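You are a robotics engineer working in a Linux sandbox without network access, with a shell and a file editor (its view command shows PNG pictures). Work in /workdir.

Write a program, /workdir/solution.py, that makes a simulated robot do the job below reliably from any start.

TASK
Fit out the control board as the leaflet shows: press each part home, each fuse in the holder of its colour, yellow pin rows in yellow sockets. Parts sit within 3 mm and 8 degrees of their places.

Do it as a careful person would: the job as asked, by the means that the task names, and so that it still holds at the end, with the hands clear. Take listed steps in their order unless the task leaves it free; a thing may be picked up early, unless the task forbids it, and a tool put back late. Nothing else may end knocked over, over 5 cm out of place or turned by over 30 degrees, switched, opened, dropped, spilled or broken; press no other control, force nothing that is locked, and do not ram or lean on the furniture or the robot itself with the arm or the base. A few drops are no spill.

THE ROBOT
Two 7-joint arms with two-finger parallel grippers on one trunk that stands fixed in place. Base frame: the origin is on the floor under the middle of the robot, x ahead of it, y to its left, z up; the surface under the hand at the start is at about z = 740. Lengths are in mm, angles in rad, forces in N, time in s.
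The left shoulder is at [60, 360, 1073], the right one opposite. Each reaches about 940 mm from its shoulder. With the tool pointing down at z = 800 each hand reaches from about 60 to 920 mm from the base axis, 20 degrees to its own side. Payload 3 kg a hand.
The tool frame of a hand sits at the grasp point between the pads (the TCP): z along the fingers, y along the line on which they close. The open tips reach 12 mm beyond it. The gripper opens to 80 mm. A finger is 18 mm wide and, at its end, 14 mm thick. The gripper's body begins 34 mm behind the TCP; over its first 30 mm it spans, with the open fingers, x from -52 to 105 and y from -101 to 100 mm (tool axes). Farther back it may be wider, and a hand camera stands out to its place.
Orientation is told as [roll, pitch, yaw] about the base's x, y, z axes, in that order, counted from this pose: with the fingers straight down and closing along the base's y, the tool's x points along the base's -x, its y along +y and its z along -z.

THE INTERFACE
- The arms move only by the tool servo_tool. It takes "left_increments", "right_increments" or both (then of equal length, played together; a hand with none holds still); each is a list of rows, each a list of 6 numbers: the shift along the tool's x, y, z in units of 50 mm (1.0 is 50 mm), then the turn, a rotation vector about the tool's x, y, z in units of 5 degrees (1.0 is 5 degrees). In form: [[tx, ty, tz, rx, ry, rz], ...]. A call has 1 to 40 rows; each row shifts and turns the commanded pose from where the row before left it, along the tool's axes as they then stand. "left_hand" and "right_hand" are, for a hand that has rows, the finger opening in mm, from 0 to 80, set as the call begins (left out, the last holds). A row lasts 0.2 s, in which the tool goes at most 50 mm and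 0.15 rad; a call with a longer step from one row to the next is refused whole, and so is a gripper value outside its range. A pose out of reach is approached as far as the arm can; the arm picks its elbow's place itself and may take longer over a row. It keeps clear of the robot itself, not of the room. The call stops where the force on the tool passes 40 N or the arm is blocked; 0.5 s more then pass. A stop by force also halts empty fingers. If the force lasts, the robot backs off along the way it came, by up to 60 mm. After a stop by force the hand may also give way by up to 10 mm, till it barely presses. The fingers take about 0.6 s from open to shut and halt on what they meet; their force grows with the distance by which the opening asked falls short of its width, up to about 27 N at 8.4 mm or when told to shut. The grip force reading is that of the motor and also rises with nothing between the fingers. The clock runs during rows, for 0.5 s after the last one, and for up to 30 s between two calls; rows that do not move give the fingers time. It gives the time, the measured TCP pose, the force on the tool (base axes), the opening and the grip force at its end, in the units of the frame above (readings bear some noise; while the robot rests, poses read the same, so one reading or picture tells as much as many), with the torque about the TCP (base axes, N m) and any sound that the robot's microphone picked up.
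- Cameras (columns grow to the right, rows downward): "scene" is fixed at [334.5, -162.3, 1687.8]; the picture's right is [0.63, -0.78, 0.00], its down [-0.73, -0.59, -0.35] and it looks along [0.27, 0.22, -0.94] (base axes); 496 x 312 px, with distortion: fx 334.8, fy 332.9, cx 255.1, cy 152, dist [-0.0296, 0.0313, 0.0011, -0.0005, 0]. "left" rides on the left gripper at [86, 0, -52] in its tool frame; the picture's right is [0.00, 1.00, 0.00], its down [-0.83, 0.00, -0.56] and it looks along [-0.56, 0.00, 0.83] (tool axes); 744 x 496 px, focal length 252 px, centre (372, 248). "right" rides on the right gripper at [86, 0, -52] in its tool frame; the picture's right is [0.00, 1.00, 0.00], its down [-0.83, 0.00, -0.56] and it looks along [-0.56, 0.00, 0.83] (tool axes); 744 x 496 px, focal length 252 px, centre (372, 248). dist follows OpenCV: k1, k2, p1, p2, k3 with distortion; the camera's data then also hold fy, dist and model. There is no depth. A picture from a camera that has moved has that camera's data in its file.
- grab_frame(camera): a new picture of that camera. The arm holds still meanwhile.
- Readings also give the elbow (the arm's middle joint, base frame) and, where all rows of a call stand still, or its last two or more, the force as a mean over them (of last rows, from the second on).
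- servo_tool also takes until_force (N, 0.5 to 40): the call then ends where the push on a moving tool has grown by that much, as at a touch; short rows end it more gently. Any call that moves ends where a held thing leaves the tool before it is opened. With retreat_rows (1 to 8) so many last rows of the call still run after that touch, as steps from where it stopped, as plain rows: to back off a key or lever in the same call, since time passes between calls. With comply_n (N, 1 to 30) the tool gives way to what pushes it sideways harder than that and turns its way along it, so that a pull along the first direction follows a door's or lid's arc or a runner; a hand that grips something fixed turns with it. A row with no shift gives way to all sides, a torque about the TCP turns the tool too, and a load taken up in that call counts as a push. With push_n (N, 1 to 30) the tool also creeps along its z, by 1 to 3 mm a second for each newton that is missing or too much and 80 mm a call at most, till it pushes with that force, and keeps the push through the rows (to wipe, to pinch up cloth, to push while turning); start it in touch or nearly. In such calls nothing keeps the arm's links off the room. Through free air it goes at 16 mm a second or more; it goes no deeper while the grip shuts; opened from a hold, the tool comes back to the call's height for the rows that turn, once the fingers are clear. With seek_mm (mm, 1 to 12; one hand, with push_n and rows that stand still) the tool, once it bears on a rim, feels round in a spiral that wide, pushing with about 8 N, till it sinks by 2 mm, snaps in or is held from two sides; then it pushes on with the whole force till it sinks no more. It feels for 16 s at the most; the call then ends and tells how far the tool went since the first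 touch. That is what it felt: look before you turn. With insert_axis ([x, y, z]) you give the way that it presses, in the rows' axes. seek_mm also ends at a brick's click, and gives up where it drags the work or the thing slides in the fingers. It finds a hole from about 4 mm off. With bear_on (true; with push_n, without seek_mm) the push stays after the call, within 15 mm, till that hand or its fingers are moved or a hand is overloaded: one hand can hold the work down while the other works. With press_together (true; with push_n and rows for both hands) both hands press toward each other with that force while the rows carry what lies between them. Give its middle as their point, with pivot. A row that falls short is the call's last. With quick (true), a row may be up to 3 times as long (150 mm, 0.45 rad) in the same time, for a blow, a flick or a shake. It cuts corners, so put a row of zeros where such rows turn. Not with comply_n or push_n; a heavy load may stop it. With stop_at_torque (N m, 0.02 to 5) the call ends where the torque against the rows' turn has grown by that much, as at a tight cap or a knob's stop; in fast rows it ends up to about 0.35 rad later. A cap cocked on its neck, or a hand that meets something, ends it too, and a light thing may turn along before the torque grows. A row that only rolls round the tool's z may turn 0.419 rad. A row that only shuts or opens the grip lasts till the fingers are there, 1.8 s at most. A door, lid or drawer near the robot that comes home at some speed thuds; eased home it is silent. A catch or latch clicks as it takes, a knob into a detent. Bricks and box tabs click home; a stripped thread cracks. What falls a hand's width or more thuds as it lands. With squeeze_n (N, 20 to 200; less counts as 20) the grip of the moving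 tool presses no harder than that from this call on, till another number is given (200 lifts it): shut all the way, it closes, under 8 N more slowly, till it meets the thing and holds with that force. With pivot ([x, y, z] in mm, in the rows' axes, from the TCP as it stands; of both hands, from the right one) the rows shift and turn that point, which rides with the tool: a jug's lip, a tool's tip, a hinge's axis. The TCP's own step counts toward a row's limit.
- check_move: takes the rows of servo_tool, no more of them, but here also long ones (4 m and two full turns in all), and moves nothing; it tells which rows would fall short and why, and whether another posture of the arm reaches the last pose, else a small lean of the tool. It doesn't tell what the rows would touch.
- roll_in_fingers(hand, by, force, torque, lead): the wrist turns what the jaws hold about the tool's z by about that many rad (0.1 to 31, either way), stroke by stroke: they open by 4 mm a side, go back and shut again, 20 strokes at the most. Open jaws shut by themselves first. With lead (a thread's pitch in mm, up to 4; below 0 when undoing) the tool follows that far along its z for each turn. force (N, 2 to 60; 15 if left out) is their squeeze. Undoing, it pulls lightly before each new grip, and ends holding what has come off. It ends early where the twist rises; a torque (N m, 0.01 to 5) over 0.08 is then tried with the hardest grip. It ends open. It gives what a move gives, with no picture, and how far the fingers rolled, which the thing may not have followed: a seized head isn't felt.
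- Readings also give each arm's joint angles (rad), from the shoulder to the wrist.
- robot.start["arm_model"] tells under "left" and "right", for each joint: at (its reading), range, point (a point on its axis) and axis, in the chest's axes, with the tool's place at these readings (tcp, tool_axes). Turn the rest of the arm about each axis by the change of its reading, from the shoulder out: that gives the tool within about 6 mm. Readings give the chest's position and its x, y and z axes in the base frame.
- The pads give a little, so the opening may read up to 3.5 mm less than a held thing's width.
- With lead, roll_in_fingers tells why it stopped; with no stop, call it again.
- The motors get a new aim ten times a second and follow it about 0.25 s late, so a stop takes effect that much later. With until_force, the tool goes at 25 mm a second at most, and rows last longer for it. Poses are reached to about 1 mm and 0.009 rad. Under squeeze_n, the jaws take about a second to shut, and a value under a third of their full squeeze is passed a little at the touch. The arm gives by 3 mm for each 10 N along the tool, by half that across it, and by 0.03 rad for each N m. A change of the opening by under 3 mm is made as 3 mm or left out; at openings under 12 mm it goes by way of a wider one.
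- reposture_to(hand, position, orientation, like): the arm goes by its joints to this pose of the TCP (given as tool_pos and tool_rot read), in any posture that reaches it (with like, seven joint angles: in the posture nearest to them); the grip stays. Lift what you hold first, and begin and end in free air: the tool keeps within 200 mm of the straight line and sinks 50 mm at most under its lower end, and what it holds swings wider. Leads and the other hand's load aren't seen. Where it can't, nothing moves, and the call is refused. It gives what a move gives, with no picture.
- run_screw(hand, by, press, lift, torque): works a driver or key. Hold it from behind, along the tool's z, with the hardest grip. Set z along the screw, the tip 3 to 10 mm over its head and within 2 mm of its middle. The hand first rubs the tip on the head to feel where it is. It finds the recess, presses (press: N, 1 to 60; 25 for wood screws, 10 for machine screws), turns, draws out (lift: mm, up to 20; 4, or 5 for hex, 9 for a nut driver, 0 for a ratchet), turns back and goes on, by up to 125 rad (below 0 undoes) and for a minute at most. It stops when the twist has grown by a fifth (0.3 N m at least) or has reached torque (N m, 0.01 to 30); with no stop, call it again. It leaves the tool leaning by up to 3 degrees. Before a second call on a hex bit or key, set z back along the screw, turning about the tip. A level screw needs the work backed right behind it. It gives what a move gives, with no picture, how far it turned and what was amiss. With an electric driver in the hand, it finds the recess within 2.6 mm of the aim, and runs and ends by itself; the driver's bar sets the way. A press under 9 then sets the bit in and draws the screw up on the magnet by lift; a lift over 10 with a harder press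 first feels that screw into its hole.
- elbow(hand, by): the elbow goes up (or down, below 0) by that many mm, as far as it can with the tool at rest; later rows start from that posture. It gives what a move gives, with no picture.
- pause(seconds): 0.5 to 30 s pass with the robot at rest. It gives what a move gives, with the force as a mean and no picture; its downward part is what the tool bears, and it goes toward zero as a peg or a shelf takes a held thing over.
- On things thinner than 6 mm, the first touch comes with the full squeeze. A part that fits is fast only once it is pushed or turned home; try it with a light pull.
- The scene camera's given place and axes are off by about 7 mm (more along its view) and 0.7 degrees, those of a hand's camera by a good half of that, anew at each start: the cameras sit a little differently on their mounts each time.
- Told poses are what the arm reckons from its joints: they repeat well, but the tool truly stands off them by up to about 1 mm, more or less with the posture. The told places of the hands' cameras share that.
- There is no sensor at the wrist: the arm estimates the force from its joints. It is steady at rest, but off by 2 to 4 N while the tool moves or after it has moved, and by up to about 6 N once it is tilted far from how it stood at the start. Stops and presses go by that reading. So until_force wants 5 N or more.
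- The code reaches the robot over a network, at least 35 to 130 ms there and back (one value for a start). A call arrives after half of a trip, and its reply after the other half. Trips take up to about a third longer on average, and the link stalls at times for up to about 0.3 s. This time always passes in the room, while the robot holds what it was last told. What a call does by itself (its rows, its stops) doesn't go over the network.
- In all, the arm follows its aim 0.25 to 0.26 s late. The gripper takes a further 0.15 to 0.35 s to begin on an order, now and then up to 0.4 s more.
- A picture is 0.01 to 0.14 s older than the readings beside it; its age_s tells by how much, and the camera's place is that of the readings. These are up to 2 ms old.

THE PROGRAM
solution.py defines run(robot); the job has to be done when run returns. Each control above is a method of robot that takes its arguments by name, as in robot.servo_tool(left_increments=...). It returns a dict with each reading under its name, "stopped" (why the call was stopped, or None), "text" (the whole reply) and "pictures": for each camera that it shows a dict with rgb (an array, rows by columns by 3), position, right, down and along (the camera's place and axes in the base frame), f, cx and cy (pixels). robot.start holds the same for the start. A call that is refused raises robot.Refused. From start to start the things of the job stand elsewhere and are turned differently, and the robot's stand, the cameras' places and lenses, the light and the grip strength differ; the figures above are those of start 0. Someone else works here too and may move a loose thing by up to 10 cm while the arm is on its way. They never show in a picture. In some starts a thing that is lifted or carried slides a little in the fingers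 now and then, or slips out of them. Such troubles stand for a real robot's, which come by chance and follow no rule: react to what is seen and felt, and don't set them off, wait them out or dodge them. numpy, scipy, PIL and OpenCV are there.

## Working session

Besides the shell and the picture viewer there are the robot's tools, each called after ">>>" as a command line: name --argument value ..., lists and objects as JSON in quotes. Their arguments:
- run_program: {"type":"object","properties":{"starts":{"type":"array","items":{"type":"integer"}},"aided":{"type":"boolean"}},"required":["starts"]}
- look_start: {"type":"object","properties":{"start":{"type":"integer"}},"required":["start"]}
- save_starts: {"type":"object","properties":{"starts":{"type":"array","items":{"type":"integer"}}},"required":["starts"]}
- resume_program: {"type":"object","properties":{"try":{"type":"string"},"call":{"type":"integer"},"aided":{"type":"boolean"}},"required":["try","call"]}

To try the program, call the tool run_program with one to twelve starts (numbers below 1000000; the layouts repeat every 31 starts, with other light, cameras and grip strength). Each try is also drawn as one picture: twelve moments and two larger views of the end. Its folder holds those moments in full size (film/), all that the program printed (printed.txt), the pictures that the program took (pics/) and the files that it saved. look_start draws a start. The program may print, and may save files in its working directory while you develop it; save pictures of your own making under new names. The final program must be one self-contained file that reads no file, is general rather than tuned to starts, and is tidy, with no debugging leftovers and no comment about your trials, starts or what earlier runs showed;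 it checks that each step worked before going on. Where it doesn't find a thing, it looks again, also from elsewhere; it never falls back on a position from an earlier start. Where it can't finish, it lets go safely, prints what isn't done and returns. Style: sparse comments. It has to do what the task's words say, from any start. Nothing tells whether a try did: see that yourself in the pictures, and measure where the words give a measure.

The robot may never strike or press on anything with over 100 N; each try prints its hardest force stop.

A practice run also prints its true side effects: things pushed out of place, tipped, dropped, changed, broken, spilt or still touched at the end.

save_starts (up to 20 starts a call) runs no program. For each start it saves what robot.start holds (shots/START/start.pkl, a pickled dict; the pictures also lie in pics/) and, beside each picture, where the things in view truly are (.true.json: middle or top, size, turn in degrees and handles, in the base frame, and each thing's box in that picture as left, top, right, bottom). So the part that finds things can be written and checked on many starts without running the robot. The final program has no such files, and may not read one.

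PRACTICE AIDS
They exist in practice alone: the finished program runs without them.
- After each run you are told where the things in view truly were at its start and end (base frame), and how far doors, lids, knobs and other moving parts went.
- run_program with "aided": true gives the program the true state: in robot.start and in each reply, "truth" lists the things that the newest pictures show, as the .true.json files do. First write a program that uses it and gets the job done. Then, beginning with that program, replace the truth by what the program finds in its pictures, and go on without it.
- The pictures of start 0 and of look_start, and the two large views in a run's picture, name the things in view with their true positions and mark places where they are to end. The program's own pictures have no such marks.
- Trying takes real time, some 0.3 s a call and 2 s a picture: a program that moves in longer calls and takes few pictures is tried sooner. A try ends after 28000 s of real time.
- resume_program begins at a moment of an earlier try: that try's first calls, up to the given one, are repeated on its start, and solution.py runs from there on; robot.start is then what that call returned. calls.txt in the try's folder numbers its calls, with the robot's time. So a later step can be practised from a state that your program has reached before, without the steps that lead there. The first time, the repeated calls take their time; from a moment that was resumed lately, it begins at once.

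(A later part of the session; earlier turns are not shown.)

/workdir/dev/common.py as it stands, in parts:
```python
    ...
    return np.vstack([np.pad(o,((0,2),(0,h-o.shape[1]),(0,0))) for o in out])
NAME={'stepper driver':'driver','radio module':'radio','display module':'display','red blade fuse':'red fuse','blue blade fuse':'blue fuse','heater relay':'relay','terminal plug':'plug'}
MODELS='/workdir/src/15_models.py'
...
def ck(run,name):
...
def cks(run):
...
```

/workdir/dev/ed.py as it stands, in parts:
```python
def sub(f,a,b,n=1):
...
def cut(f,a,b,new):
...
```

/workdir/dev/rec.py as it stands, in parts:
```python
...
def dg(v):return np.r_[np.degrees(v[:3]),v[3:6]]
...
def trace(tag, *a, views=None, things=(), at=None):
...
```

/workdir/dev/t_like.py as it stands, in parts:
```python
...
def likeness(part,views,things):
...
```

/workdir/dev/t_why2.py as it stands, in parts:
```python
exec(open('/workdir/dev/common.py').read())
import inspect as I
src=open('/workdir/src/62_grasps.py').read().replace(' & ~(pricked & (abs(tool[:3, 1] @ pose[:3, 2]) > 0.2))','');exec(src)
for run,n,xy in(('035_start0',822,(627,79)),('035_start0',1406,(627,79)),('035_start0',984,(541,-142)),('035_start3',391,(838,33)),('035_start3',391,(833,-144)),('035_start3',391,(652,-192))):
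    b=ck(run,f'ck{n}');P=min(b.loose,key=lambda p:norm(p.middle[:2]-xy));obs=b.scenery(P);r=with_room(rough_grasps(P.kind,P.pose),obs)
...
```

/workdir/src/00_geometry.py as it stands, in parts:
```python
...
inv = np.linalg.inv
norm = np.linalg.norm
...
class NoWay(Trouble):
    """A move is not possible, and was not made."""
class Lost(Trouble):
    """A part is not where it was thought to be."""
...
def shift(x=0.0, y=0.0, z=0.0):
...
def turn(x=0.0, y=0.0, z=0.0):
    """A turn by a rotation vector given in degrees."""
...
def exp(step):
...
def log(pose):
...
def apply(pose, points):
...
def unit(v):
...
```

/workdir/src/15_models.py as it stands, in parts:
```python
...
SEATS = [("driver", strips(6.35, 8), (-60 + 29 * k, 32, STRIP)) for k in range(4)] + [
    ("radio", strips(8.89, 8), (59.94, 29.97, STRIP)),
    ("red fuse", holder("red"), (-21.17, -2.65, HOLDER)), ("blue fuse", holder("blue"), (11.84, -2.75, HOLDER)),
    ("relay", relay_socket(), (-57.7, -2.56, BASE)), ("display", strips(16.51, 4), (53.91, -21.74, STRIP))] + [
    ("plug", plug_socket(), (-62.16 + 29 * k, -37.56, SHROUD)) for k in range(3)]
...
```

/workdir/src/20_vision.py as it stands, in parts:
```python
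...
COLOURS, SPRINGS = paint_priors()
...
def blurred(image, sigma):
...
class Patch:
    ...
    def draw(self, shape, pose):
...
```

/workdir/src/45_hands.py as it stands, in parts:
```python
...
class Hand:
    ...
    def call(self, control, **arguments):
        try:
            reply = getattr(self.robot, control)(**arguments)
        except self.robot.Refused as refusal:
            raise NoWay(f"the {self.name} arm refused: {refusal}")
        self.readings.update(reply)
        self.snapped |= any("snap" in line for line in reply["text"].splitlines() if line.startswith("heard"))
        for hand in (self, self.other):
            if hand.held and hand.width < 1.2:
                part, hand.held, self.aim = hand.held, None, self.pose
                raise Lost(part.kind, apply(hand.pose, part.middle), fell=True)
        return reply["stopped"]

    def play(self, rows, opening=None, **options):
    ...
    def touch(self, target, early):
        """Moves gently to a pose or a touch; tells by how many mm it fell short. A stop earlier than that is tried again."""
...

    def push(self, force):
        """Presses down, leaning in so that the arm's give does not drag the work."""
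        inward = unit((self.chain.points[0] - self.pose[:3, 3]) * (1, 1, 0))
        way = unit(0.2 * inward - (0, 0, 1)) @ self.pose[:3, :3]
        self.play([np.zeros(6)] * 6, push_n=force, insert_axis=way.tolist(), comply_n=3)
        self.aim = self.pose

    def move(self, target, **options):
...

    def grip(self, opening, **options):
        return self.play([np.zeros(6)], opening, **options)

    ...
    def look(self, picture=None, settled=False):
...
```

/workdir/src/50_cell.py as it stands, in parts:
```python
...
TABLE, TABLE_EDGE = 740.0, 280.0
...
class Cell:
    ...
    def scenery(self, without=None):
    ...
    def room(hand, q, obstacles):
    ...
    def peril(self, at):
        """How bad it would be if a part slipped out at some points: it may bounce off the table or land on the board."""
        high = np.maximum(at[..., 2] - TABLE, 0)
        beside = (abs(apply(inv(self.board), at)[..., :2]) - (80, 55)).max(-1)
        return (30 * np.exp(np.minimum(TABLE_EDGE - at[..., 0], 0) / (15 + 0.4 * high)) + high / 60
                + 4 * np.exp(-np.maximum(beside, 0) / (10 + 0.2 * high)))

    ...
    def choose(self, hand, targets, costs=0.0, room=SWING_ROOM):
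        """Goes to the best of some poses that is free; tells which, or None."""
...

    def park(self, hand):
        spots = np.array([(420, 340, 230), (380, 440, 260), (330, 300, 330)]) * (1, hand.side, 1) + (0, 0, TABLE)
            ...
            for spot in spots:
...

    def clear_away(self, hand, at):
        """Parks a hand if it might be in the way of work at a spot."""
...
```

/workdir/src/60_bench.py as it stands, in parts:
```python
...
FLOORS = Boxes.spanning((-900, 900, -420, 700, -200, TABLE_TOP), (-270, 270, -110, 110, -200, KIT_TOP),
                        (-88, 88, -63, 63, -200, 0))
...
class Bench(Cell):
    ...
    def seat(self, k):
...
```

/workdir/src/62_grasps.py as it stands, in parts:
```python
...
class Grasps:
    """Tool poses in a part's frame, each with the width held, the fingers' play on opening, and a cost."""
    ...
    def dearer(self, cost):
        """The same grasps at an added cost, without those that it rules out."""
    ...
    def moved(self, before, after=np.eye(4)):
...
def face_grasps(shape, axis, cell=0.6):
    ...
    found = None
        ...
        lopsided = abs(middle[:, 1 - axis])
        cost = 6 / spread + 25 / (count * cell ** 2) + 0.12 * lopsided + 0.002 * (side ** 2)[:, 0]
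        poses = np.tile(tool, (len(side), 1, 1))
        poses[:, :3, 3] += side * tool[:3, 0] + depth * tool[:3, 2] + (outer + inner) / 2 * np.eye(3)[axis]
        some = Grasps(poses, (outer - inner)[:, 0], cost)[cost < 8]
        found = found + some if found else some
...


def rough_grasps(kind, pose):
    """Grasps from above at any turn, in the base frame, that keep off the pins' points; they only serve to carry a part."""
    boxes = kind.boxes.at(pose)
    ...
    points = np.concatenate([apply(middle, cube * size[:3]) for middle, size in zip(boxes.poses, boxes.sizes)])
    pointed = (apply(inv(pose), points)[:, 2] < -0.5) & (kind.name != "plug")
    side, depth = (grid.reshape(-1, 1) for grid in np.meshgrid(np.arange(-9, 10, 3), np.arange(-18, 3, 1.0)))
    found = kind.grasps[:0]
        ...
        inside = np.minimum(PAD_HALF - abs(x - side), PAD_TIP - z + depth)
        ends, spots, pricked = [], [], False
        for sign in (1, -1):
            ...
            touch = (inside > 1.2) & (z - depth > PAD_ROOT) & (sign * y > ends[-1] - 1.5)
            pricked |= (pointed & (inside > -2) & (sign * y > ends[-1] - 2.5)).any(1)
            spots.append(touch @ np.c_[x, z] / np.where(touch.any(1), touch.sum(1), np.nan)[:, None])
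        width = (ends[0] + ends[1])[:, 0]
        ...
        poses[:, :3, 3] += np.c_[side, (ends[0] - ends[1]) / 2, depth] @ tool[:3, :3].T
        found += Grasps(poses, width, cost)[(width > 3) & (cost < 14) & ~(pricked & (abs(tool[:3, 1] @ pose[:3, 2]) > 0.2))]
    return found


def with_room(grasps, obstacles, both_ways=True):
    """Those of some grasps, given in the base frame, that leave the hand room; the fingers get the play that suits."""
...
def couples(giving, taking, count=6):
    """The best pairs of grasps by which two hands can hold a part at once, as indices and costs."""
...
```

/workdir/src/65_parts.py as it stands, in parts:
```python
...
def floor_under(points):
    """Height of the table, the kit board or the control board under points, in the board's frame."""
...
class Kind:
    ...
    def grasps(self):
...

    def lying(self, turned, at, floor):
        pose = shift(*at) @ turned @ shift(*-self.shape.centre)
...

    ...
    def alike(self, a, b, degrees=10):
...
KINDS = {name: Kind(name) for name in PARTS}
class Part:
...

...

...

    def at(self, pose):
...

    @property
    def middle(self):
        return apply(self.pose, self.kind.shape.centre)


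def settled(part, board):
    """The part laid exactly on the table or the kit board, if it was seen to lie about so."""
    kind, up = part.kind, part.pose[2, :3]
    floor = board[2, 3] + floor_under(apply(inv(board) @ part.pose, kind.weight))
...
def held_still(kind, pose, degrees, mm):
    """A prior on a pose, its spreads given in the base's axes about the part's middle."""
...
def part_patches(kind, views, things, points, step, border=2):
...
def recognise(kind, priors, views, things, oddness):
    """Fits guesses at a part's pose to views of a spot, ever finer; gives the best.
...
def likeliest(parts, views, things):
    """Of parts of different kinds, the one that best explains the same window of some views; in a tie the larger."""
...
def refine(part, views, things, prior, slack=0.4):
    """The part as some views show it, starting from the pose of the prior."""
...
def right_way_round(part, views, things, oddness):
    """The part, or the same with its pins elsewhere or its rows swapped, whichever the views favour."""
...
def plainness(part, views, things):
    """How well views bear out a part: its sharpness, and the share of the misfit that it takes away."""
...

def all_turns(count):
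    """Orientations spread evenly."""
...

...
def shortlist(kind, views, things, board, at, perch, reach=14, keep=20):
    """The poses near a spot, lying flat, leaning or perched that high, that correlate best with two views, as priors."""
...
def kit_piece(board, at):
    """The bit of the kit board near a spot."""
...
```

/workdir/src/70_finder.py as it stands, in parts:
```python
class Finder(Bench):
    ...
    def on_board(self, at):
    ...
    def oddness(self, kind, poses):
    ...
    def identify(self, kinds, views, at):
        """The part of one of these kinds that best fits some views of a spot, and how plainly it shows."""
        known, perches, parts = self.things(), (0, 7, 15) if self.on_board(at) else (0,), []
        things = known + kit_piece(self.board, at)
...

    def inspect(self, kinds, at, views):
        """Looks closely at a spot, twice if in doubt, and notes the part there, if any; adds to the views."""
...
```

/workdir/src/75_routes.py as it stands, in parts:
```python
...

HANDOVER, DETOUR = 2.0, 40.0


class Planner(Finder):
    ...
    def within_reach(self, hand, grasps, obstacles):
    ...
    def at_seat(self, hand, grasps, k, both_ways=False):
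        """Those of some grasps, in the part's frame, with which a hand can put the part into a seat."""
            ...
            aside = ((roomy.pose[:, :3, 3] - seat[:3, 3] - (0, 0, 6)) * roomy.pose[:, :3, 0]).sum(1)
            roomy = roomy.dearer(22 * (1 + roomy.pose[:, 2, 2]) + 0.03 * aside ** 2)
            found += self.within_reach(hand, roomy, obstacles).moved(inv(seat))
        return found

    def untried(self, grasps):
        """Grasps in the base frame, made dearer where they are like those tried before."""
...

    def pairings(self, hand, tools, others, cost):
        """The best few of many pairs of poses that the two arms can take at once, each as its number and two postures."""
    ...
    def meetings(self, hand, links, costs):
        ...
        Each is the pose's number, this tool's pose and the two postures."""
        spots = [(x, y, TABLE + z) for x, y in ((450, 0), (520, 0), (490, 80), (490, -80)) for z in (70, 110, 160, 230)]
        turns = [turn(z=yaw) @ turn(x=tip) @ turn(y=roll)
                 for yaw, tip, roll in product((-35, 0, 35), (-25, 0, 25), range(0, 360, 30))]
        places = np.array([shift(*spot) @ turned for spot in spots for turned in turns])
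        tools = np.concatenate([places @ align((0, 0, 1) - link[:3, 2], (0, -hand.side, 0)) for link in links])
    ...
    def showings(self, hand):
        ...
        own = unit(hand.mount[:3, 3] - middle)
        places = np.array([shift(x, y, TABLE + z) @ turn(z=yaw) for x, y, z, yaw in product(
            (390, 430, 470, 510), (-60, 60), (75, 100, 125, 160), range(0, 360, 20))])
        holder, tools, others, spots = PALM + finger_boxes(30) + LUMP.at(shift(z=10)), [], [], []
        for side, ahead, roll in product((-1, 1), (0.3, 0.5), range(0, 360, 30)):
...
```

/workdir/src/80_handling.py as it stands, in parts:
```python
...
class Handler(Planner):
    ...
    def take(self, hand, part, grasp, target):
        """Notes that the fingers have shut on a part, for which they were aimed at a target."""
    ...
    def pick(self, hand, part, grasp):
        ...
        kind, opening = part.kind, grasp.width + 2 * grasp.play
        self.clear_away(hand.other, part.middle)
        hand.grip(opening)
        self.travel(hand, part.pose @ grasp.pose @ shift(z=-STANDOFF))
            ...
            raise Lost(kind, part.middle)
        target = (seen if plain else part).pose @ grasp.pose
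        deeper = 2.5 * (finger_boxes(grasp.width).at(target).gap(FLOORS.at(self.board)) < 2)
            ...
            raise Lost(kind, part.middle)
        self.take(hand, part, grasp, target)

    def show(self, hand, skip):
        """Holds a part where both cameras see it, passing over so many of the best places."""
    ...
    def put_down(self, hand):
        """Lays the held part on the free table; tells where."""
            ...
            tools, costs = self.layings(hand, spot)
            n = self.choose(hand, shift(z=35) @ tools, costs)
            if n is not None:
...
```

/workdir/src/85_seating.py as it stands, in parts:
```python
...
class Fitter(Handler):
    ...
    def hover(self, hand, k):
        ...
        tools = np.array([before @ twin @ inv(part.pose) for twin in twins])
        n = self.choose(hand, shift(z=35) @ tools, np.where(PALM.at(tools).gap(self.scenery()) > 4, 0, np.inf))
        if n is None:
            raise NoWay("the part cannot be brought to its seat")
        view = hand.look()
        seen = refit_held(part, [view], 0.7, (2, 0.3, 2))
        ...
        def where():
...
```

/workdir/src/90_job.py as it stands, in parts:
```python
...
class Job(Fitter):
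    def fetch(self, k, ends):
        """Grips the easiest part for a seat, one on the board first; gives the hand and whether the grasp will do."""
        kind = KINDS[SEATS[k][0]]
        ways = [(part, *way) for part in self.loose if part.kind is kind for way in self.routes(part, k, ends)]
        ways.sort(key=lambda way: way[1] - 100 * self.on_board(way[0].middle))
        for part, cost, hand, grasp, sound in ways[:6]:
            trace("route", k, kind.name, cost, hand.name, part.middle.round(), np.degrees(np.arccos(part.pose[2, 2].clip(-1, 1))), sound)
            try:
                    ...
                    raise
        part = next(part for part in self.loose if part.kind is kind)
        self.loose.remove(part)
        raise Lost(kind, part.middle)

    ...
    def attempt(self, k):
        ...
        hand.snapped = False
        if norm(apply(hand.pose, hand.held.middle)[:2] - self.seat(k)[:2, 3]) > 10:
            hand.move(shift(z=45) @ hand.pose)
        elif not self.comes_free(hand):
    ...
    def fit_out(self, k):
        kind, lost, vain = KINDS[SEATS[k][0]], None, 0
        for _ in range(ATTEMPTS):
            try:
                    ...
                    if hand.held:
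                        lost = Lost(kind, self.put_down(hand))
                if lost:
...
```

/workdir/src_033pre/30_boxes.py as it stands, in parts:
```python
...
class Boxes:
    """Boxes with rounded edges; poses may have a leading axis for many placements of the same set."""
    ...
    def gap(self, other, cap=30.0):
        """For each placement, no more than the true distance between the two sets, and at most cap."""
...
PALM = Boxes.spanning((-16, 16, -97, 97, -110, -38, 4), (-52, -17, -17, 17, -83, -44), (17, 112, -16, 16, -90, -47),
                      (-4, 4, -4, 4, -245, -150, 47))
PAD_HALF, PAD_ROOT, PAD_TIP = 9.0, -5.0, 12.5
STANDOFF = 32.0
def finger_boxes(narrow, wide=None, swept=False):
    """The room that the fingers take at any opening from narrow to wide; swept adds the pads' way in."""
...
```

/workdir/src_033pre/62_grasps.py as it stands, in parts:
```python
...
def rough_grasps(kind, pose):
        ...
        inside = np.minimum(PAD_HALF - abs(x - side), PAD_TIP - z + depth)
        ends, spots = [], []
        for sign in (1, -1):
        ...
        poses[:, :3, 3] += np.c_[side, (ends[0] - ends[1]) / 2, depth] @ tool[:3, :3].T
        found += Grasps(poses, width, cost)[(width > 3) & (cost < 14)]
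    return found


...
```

```bash
cd /workdir && cat > dev/t_synth.py <<'E'
exec(open('/workdir/dev/common.py').read())
strict=rough_grasps
exec(open('/workdir/src/62_grasps.py').read().replace(' & ~(pricked & (abs(tool[:3, 1] @ pose[:3, 2]) > 0.2))',''))
def one(seed):
    r=np.random.default_rng(seed);run=['035_start3','035_start0','035_start6','035_start17'][seed%4];b=ck(run,f'ck{cks(run)[1]}');b.loose=[]
    name=r.choice(['driver']*4+['red fuse']*4+['plug']*2+['radio','relay','display']);kind=KINDS[name]
    while 1:
        p=np.array([r.uniform(-320,320),r.uniform(-140,150),0]);fl=floor_under(p)
        if fl==0:continue
        pose=kind.lying(turn(z=r.uniform(0,360))@kind.rests[r.integers(len(kind.rests))],apply(b.board,p),b.board[2,3]+fl)
        if kind.boxes.at(shift(z=1)@pose).gap(b.fixed)>0.3 and kind.boxes.at(shift(z=-1)@pose).gap(b.fixed)<0:break
    obs=b.scenery()
    for tag,G in(('fine',lambda:kind.grasps.moved(pose)),('rough',lambda:strict(kind,pose)),('pin',lambda:rough_grasps(kind,pose))):
        g=with_room(G(),obs)
        if len(g) and any(len(b.within_reach(h,g,obs)) for h in b.hands):return name,tag
    return name,'none',p.round().tolist(),run
for k in KINDS.values():k.grasps
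with Pool(2) as p:R=p.map(one,range(700),10)
from collections import Counter
print(sorted(Counter(r[:2] for r in R).items()));print([r for r in R if r[1]=='none'])
E
export OMP_NUM_THREADS=1; time python3 dev/t_synth.py 2>&1 | sed "s/np.str_//g"
```

```text
[(('display', 'fine'), 64), (('display', 'rough'), 1), (('driver', 'fine'), 200), (('driver', 'pin'), 12), (('driver', 'rough'), 6), (('plug', 'fine'), 111), (('plug', 'rough'), 7), (('radio', 'fine'), 49), (('red fuse', 'fine'), 189), (('red fuse', 'pin'), 4), (('red fuse', 'rough'), 5), (('relay', 'fine'), 48), (('relay', 'rough'), 4)]
[]
real	1m55.142s
user	3m29.651s
sys	0m10.267s
```

```bash
cd /workdir && cp -r src src_035 && cat dev/ed.py && python3 - <<'E'
exec(open('/workdir/dev/ed.py').read())
# ---- hands
sub('45_hands','''    @property
    def force(self):
        return np.array(self.readings[self.name + "_contact_force"])
''','''    @property
    def force(self):
        return np.array(self.readings[self.name + "_contact_force"])

    @property
    def gripping(self):
        return self.width > 1.2 and self.readings[self.name + "_grasp_force"] > 1.5
''')
sub('45_hands','if hand.held and hand.width < 1.2:','if hand.held and not hand.gripping:')
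sub('45_hands','''    def push(self, force):
        """Presses down, leaning in so that the arm's give does not drag the work."""
        inward = unit((self.chain.points[0] - self.pose[:3, 3]) * (1, 1, 0))
        way = unit(0.2 * inward - (0, 0, 1)) @ self.pose[:3, :3]
        self.play([np.zeros(6)] * 6, push_n=force, insert_axis=way.tolist(), comply_n=3)
        self.aim = self.pose
''','''    def push(self, force, wipe=(0, 0, 0)):
        """Presses down, leaning in so that the arm's give does not drag the work; may wipe sideways meanwhile."""
        inward = unit((self.chain.points[0] - self.pose[:3, 3]) * (1, 1, 0))
        way, step = np.array([unit(0.2 * inward - (0, 0, 1)), wipe]) @ self.pose[:3, :3]
        self.play([np.r_[step / 300, 0, 0, 0]] * 6, push_n=force, insert_axis=way.tolist(), comply_n=3 + norm(wipe))
        self.aim = self.pose
''')
# ---- peril
sub('50_cell','return (30 * np.exp(','return (120 * np.exp(')
sub('50_cell','+ 4 * np.exp(-np.maximum(beside','+ 8 * np.exp(-np.maximum(beside')
# ---- grasps
sub('62_grasps','''        cost = 6 / spread + 25 / (count * cell ** 2) + 0.12 * lopsided + 0.002 * (side ** 2)[:, 0]
''','''        overlap = np.maximum((touch * (PAD_TIP - along)).max(1), 0.5)
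        cost = 6 / spread + 25 / (count * cell ** 2) + 4 / overlap + 0.12 * lopsided + 0.002 * (side ** 2)[:, 0]
''')
sub('62_grasps','[cost < 8]','[cost < 9]')
sub('62_grasps','''in the base frame, that keep off the pins' points; they only serve to carry a part."""''','''in the base frame; they only serve to carry a part."""''')
sub('62_grasps','''    pointed = (apply(inv(pose), points)[:, 2] < -0.5) & (kind.name != "plug")
''','')
sub('62_grasps','ends, spots, pricked = [], [], False','ends, spots = [], []')
sub('62_grasps','''            pricked |= (pointed & (inside > -2) & (sign * y > ends[-1] - 2.5)).any(1)
''','')
sub('62_grasps','''        found += Grasps(poses, width, cost)[(width > 3) & (cost < 14) & ~(pricked & (abs(tool[:3, 1] @ pose[:3, 2]) > 0.2))]
    return found
''','''        found += Grasps(poses, width, cost)[(width > 3) & (cost < 14)]
    return found.dearer(7 * kind.pricks(found.moved(inv(pose))))
''')
# ---- parts
sub('65_parts','''    def lying(self, turned, at, floor):''','''    def pricks(self, grasps):
        """Which of some grasps would press on the points of the pins."""
        pins = Boxes(*(field[self.boxes.poses[:, 2, 3] < 0] for field in (self.boxes.poses, self.boxes.sizes)))
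        close = finger_boxes(grasps.width - 5).at(grasps.pose).gap(pins) < 1
        return close & (abs(grasps.pose[..., 2, 1]) > 0.2) & (self.name != "plug")

    def lying(self, turned, at, floor):''')
sub('65_parts','''def all_turns(count):''','''def likeness(part, views):
    """How much of the contrast between a part's paints some views show where it is drawn; 1 if all."""
    shape, pairs = part.kind.shape, [np.zeros((2, 1))]
    paints = np.r_[np.zeros((1, 4)), np.c_[COLOURS[shape.tints // 6], np.ones(len(shape.tints))]].astype(np.float32)
    for patch in part_patches(part.kind, views, [], apply(part.pose, shape.verts), 1):
        drawn = paints[patch.draw(shape, patch.to_camera @ part.pose)[0]]
        drawn = blurred(cv2.resize(drawn, (patch.w, patch.h), interpolation=cv2.INTER_AREA), patch.blur)
        pair = np.log(np.array([drawn[..., :3], patch.image])[:, drawn[..., 3] > 0.9].reshape(2, -1) + 30)
        pairs.append(pair - pair.sum(1, keepdims=True) / max(pair.shape[1], 1))
    drawn, seen = np.concatenate(pairs, 1)
    return drawn @ seen / (drawn @ drawn + 1)


def all_turns(count):''')
# ---- finder
cut('70_finder','        known, perches, parts = self.things()','    def inspect(','''        known, parts = self.things(), []
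        things = known + kit_piece(self.board, at)
        ways = list(product((known, []), (0, 8, 16))) if self.on_board(at) else [(known, 0)]
        for kind in kinds:
            priors = [prior for hidden, perch in ways for prior in shortlist(kind, views, hidden, self.board, at, perch)]
            parts.append(recognise(kind, priors, views, things, self.oddness))
        part = right_way_round(likeliest(parts, views[:3], things), views[:3], things, self.oddness)
        part = refine(part, views[:3], things, held_still(part.kind, part.pose, 1, 0.7))
        belief = np.interp(likeness(part, views[:2]), (0.15, 0.35), (0, 1)) * (self.oddness(part.kind, part.pose) < 5)
        return settled(part, self.board), sum(plainness(part, views[:2], things)) * belief

''')
E
sed -n '/def identify/,/def search/p' src/70_finder.py | head -20
```

```text
def sub(f,a,b,n=1):
    f='/workdir/src/'+f;t=open(f).read();assert t.count(a)>=1,(f,a);assert n==0 or t.count(a)==n,(f,a,t.count(a));open(f,'w').write(t.replace(a,b))
def cut(f,a,b,new):
    f='/workdir/src/'+f;t=open(f).read();i=t.index(a);j=t.index(b,i) if b else len(t);open(f,'w').write(t[:i]+new+t[j:])
    def identify(self, kinds, views, at):
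        """The part of one of these kinds that best fits some views of a spot, and how plainly it shows."""
        known, perches, parts = self.things(), (0, 7, 15) if self.on_board(at) else (0,), []
        things = known + kit_piece(self.board, at)
        for kind in kinds:
            priors = [prior for perch in perches for prior in shortlist(kind, views, known, self.board, at, perch)]
            parts.append(recognise(kind, priors, views, things, self.oddness))
        part = right_way_round(likeliest(parts, views[:3], things), views[:3], things, self.oddness)
        part = refine(part, views[:3], things, held_still(part.kind, part.pose, 1, 0.7))
        return settled(part, self.board), sum(plainness(part, views[:2], things))

    def inspect(self, kinds, at, views):
        """Looks closely at a spot, twice if in doubt, and notes the part there, if any; adds to the views."""
        part, score = None, 0
        for _ in range(2):
            close = self.close_views(at)
            best = best_views(close, at) + best_views(views, at)
            views += close
            if best:
                part, score = max((part, score), self.identify(kinds, best, at), key=lambda found: found[1])Traceback (most recent call last):
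  File "<stdin>", line 3, in <module>
  File "<string>", line 2, in sub
FileNotFoundError: [Errno 2] No such file or directory: '/workdir/src/45_hands'
```

```bash
cd /workdir && sed -i "s#f='/workdir/src/'+f;#f='/workdir/src/'+f.replace('.py','')+'.py';#" dev/ed.py && python3 - <<'E'
exec(open('/workdir/dev/ed.py').read())
# ---- hands
sub('45_hands','''    @property
    def force(self):
        return np.array(self.readings[self.name + "_contact_force"])
''','''    @property
    def force(self):
        return np.array(self.readings[self.name + "_contact_force"])

    @property
    def gripping(self):
        return self.width > 1.2 and self.readings[self.name + "_grasp_force"] > 1.5
''')
sub('45_hands','if hand.held and hand.width < 1.2:','if hand.held and not hand.gripping:')
sub('45_hands','''    def push(self, force):
        """Presses down, leaning in so that the arm's give does not drag the work."""
        inward = unit((self.chain.points[0] - self.pose[:3, 3]) * (1, 1, 0))
        way = unit(0.2 * inward - (0, 0, 1)) @ self.pose[:3, :3]
        self.play([np.zeros(6)] * 6, push_n=force, insert_axis=way.tolist(), comply_n=3)
        self.aim = self.pose
''','''    def push(self, force, wipe=(0, 0, 0)):
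        """Presses down, leaning in so that the arm's give does not drag the work; may wipe sideways meanwhile."""
        inward = unit((self.chain.points[0] - self.pose[:3, 3]) * (1, 1, 0))
        way, step = np.array([unit(0.2 * inward - (0, 0, 1)), wipe]) @ self.pose[:3, :3]
        self.play([np.r_[step / 300, 0, 0, 0]] * 6, push_n=force, insert_axis=way.tolist(), comply_n=3 + norm(wipe))
        self.aim = self.pose
''')
# ---- peril
sub('50_cell','return (30 * np.exp(','return (120 * np.exp(')
sub('50_cell','+ 4 * np.exp(-np.maximum(beside','+ 8 * np.exp(-np.maximum(beside')
# ---- grasps
sub('62_grasps','''        cost = 6 / spread + 25 / (count * cell ** 2) + 0.12 * lopsided + 0.002 * (side ** 2)[:, 0]
''','''        overlap = np.maximum((touch * (PAD_TIP - along)).max(1), 0.5)
        cost = 6 / spread + 25 / (count * cell ** 2) + 4 / overlap + 0.12 * lopsided + 0.002 * (side ** 2)[:, 0]
''')
sub('62_grasps','[cost < 8]','[cost < 9]')
sub('62_grasps','''in the base frame, that keep off the pins' points; they only serve to carry a part."""''','''in the base frame; they only serve to carry a part."""''')
sub('62_grasps','''    pointed = (apply(inv(pose), points)[:, 2] < -0.5) & (kind.name != "plug")
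''','')
sub('62_grasps','ends, spots, pricked = [], [], False','ends, spots = [], []')
sub('62_grasps','''            pricked |= (pointed & (inside > -2) & (sign * y > ends[-1] - 2.5)).any(1)
''','')
sub('62_grasps','''        found += Grasps(poses, width, cost)[(width > 3) & (cost < 14) & ~(pricked & (abs(tool[:3, 1] @ pose[:3, 2]) > 0.2))]
    return found
''','''        found += Grasps(poses, width, cost)[(width > 3) & (cost < 14)]
    return found.dearer(7 * kind.pricks(found.moved(inv(pose))))
''')
# ---- parts
sub('65_parts','''    def lying(self, turned, at, floor):''','''    def pricks(self, grasps):
        """Which of some grasps would press on the points of the pins."""
        pins = Boxes(*(field[self.boxes.poses[:, 2, 3] < 0] for field in (self.boxes.poses, self.boxes.sizes)))
        close = finger_boxes(grasps.width - 5).at(grasps.pose).gap(pins) < 1
        return close & (abs(grasps.pose[..., 2, 1]) > 0.2) & (self.name != "plug")

    def lying(self, turned, at, floor):''')
sub('65_parts','''def all_turns(count):''','''def likeness(part, views):
    """How much of the contrast between a part's paints some views show where it is drawn; 1 if all."""
    shape, pairs = part.kind.shape, [np.zeros((2, 1))]
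    paints = np.r_[np.zeros((1, 4)), np.c_[COLOURS[shape.tints // 6], np.ones(len(shape.tints))]].astype(np.float32)
    for patch in part_patches(part.kind, views, [], apply(part.pose, shape.verts), 1):
        drawn = paints[patch.draw(shape, patch.to_camera @ part.pose)[0]]
        drawn = blurred(cv2.resize(drawn, (patch.w, patch.h), interpolation=cv2.INTER_AREA), patch.blur)
        pair = np.log(np.array([drawn[..., :3], patch.image])[:, drawn[..., 3] > 0.9].reshape(2, -1) + 30)
        pairs.append(pair - pair.sum(1, keepdims=True) / max(pair.shape[1], 1))
    drawn, seen = np.concatenate(pairs, 1)
    return drawn @ seen / (drawn @ drawn + 1)


def all_turns(count):''')
# ---- finder
cut('70_finder','        known, perches, parts = self.things()','    def inspect(','''        known, parts = self.things(), []
        things = known + kit_piece(self.board, at)
        ways = list(product((known, []), (0, 8, 16))) if self.on_board(at) else [(known, 0)]
        for kind in kinds:
            priors = [prior for hidden, perch in ways for prior in shortlist(kind, views, hidden, self.board, at, perch)]
            parts.append(recognise(kind, priors, views, things, self.oddness))
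        part = right_way_round(likeliest(parts, views[:3], things), views[:3], things, self.oddness)
        part = refine(part, views[:3], things, held_still(part.kind, part.pose, 1, 0.7))
        belief = np.interp(likeness(part, views[:2]), (0.15, 0.35), (0, 1)) * (self.oddness(part.kind, part.pose) < 5)
        return settled(part, self.board), sum(plainness(part, views[:2], things)) * belief

''')
E
export OMP_NUM_THREADS=1; python3 dev/t_pcb.py
```

```text
1415 2 [626.   77.9 782.4] 1.01 22
1461 2 [626.1  77.9 782.4] 1.16 24
1749 2 [625.6  78.6 783.4] 0.81 19
1756 2 [625.9  78.1 782.6] 1.23 19
540 2 [626.4  77.3 784.6] 0.94 17
504 2 [626.4  76.8 783.1] 1.06 20
527 2 [623.6  71.4 782.1] 0.19 18
```

```bash
cd /workdir && python3 - <<'E'
exec(open('/workdir/dev/ed.py').read())
sub('45_hands','''    def grip(self, opening, **options):
        return self.play([np.zeros(6)], opening, **options)''','''    def grip(self, opening, gently=False):
        self.play([np.zeros(6)], opening, squeeze_n=20 if gently else 200)''')
sub('75_routes','''HANDOVER, DETOUR = 2.0, 40.0
''','''HANDOVER, DETOUR = 2.0, 40.0
ROCKING = {"radio": 8, "display": 2, "driver": 1}  # gripped across its pin rows, a part may tip when an end pin catches
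''')
sub('75_routes','''            roomy = roomy.dearer(22 * (1 + roomy.pose[:, 2, 2]) + 0.03 * aside ** 2)
''','''            rocking = ROCKING.get(SEATS[k][0], 0) * abs(roomy.pose[:, :3, 1] @ seat[:3, 0])
            roomy = roomy.dearer(22 * (1 + roomy.pose[:, 2, 2]) + 0.05 * aside ** 2 + rocking)
''')
cut('75_routes','    def untried(','    def pairings(','''    def lifts(self, part, grasps):
        """For each hand, those of some grasps by which it can lift a loose part; ones like those tried are dearer."""
        obstacles = self.scenery(part)
        grasps = with_room(grasps, obstacles)
        for tool in self.tried:
            near = norm(grasps.pose[:, :3, 3] - tool[:3, 3], axis=1) < 25
            grasps = grasps.dearer(near * (1 + 4 * (abs(grasps.pose[:, :3, 1] @ tool[:3, 1]) > 0.9)
                                           + 4 * (grasps.pose[:, :3, 2] @ tool[:3, 2] > 0.99)))
        picks = [(hand, self.within_reach(hand, grasps, obstacles).moved(inv(part.pose))) for hand in self.hands]
        return [(hand, some) for hand, some in picks if len(some)]

    def routes(self, part, k, ends):
        """Ways to pick a part up, as (cost, hand, grasp, whether that leads on to seat k or only does for carrying)."""
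        ways = []
        for hand, picks in self.lifts(part, part.kind.grasps.moved(part.pose)):
            ways.append((picks.cost.min() + DETOUR, hand, picks[picks.cost.argmin()], False))
            if part.kind.name == SEATS[k][0]:
                direct = self.at_seat(hand, picks, k)
                if len(direct):
                    same = abs(picks.pose - direct.pose[direct.cost.argmin()]).max((1, 2)).argmin()
                    ways.append((direct.cost.min(), hand, picks[same], True))
                ways += [(cost + HANDOVER, hand, picks[i], True) for cost, i, _ in couples(picks, ends[hand.other], 2)]
        if all(way[0] > DETOUR + 8 for way in ways):
            ways += [(picks.cost.min() + DETOUR + 4, hand, picks[picks.cost.argmin()], False)
                     for hand, picks in self.lifts(part, rough_grasps(part.kind, part.pose))]
        return ways

    def stages(self, sides, heights):
        """Spots over the table before the kit board."""
        return [(self.board[0, 3] - x, y, TABLE + z) for x, y, z in product((105, 140, 175, 215), sides, heights)]

''')
sub('75_routes','''        spots = [(x, y, TABLE + z) for x, y in ((450, 0), (520, 0), (490, 80), (490, -80)) for z in (70, 110, 160, 230)]
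''','')
sub('75_routes','for spot in spots for turned in turns])','for spot in self.stages((-70, 0, 70), (55, 80, 115, 170)) for turned in turns])')
sub('75_routes','''        places = np.array([shift(x, y, TABLE + z) @ turn(z=yaw) for x, y, z, yaw in product(
            (390, 430, 470, 510), (-60, 60), (75, 100, 125, 160), range(0, 360, 20))])
''','''        places = np.array([shift(*spot) @ turn(z=yaw) for spot in self.stages((-60, 60), (55, 70, 90, 120, 160))
                           for yaw in range(0, 360, 20)])
''')
sub('80_handling','''        self.clear_away(hand.other, part.middle)
        hand.grip(opening)''','''        self.tried.append(part.pose @ grasp.pose)
        self.clear_away(hand.other, part.middle)
        hand.grip(opening)''')
cut('80_handling','        target = (seen if plain else part).pose @ grasp.pose','        self.take(hand, part, grasp, target)\n\n    def show','''        pose = (seen if plain else part).pose
        target, stops = pose @ grasp.pose, FLOORS.at(self.board) + kind.boxes.at(pose)
        deeper = 2.5 * (finger_boxes(grasp.width + 2).at(target @ shift(z=2)).gap(stops) < 0)
        hand.move(target @ shift(z=6 - STANDOFF))
        there = hand.touch(target @ shift(z=deeper), 2.5 + deeper) < 2.5 + deeper
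        trace("down", dg(log(inv(target) @ hand.pose)), deeper, hand.force)
        if there:
            pricks = kind.pricks(grasp)
            hand.grip((min(grasp.width, kind.top + kind.pins) - 2) * pricks, gently=pricks)
        trace("grip", hand.width, grasp.width, hand.readings[hand.name + "_grasp_force"], kind.pricks(grasp))
        if not hand.gripping or hand.width < min(grasp.width / 2, 7):
            hand.grip(opening)
            hand.move(target @ shift(z=-STANDOFF))
            raise Lost(kind, part.middle)
''')
sub('85_seating','''        n = self.choose(hand, shift(z=35) @ tools, np.where(PALM.at(tools).gap(self.scenery()) > 4, 0, np.inf))
        if n is None:
            raise NoWay("the part cannot be brought to its seat")
        view = hand.look()''','''        n = self.above(hand, tools, np.where(PALM.at(tools).gap(self.scenery()) > 4, 0, np.inf))
        if n is None:
            raise NoWay("the part cannot be brought to its seat")
        view = hand.look()''')
sub('85_seating','n = self.choose(hand, shift(z=35) @ tools, costs)','n = self.above(hand, tools, costs)')
sub('80_handling','n = self.choose(hand, shift(z=35) @ tools, costs)','n = self.above(hand, tools, costs)')
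sub('50_cell','''    def park(self, hand):''','''    def above(self, hand, targets, costs):
        """The same, but stays as high above it as leaves the hand room."""
        for height in (35, 50, 70):
            n = self.choose(hand, shift(z=height) @ targets, costs)
            if n is not None:
                return n

    def park(self, hand):''')
sub('90_job','''    def fetch(self, k, ends):
        """Grips the easiest part for a seat, one on the board first; gives the hand and whether the grasp will do."""
        kind = KINDS[SEATS[k][0]]
        ways = [(part, *way) for part in self.loose if part.kind is kind for way in self.routes(part, k, ends)]
        ways.sort(key=lambda way: way[1] - 100 * self.on_board(way[0].middle))
        for part, cost, hand, grasp, sound in ways[:6]:
            trace("route", k, kind.name,''','''    def choices(self, wanted, k, ends):
        """Ways to pick up what has fallen on the board, else one of the parts wanted, else what lies in their way."""
        def distance(part):
            return min(norm(part.middle - other.middle) for other in wanted)

        strays = [part for part in self.loose if self.on_board(part.middle)]
        near = [[part] for part in sorted(self.loose, key=distance) if 0 < distance(part) < 50]
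        for group in [strays, wanted] + near:
            yield from sorted(((part, *way) for part in group for way in self.routes(part, k, ends)), key=lambda way: way[1])[:5]

    def fetch(self, k, ends):
        """Grips a part; gives the hand and whether it is to go on to the seat."""
        kind = KINDS[SEATS[k][0]]
        wanted = [part for part in self.loose if part.kind is kind]
        for part, cost, hand, grasp, sound in self.choices(wanted, k, ends):
            trace("route", k, part.kind.name,''')
sub('90_job','''        part = next(part for part in self.loose if part.kind is kind)
        self.loose.remove(part)
        raise Lost(kind, part.middle)''','''        self.loose.remove(wanted[0])
        raise Lost(kind, wanted[0].middle)''')
sub('90_job','''        if norm(apply(hand.pose, hand.held.middle)[:2] - self.seat(k)[:2, 3]) > 10:
''','''        if hand.held.kind.name != SEATS[k][0] or not hand.held.kind.alike(hand.pose @ hand.held.pose, self.seat(k), 30):
''')
sub('90_job','''        kind, lost, vain = KINDS[SEATS[k][0]], None, 0
''','''        kind, lost, vain, self.tried = KINDS[SEATS[k][0]], None, 0, []
''')
sub('90_job','lost = Lost(kind, self.put_down(hand))','lost = Lost(hand.held.kind, self.put_down(hand))')
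E
grep -n "grip(" src/*.py | grep -v "def " | awk -F: '{print $1":"$2":"$3}' | head -30
```

```text
src/45_hands.py:101:        self.grip(min(self.span + 2 * play, 80))
src/60_bench.py:69:        hand.grip(46)
src/60_bench.py:71:        hand.grip(14)
src/60_bench.py:76:        hand.grip(0)
src/60_bench.py:108:        hand.grip(0)
src/70_finder.py:39:                hand.grip(80)
src/70_finder.py:114:        hand.grip(0)
src/80_handling.py:56:        hand.grip(opening)
src/80_handling.py:74:            hand.grip((min(grasp.width, kind.top + kind.pins) - 2) * pricks, gently=pricks)
src/80_handling.py:77:            hand.grip(opening)
src/80_handling.py:118:                taker.grip(takes.width[n] + 2 * takes.play[n])
src/80_handling.py:144:            taker.grip(0)
src/80_handling.py:147:            taker.grip(grasp.width + 2 * grasp.play)
src/85_seating.py:123:        hand.grip(0)
```

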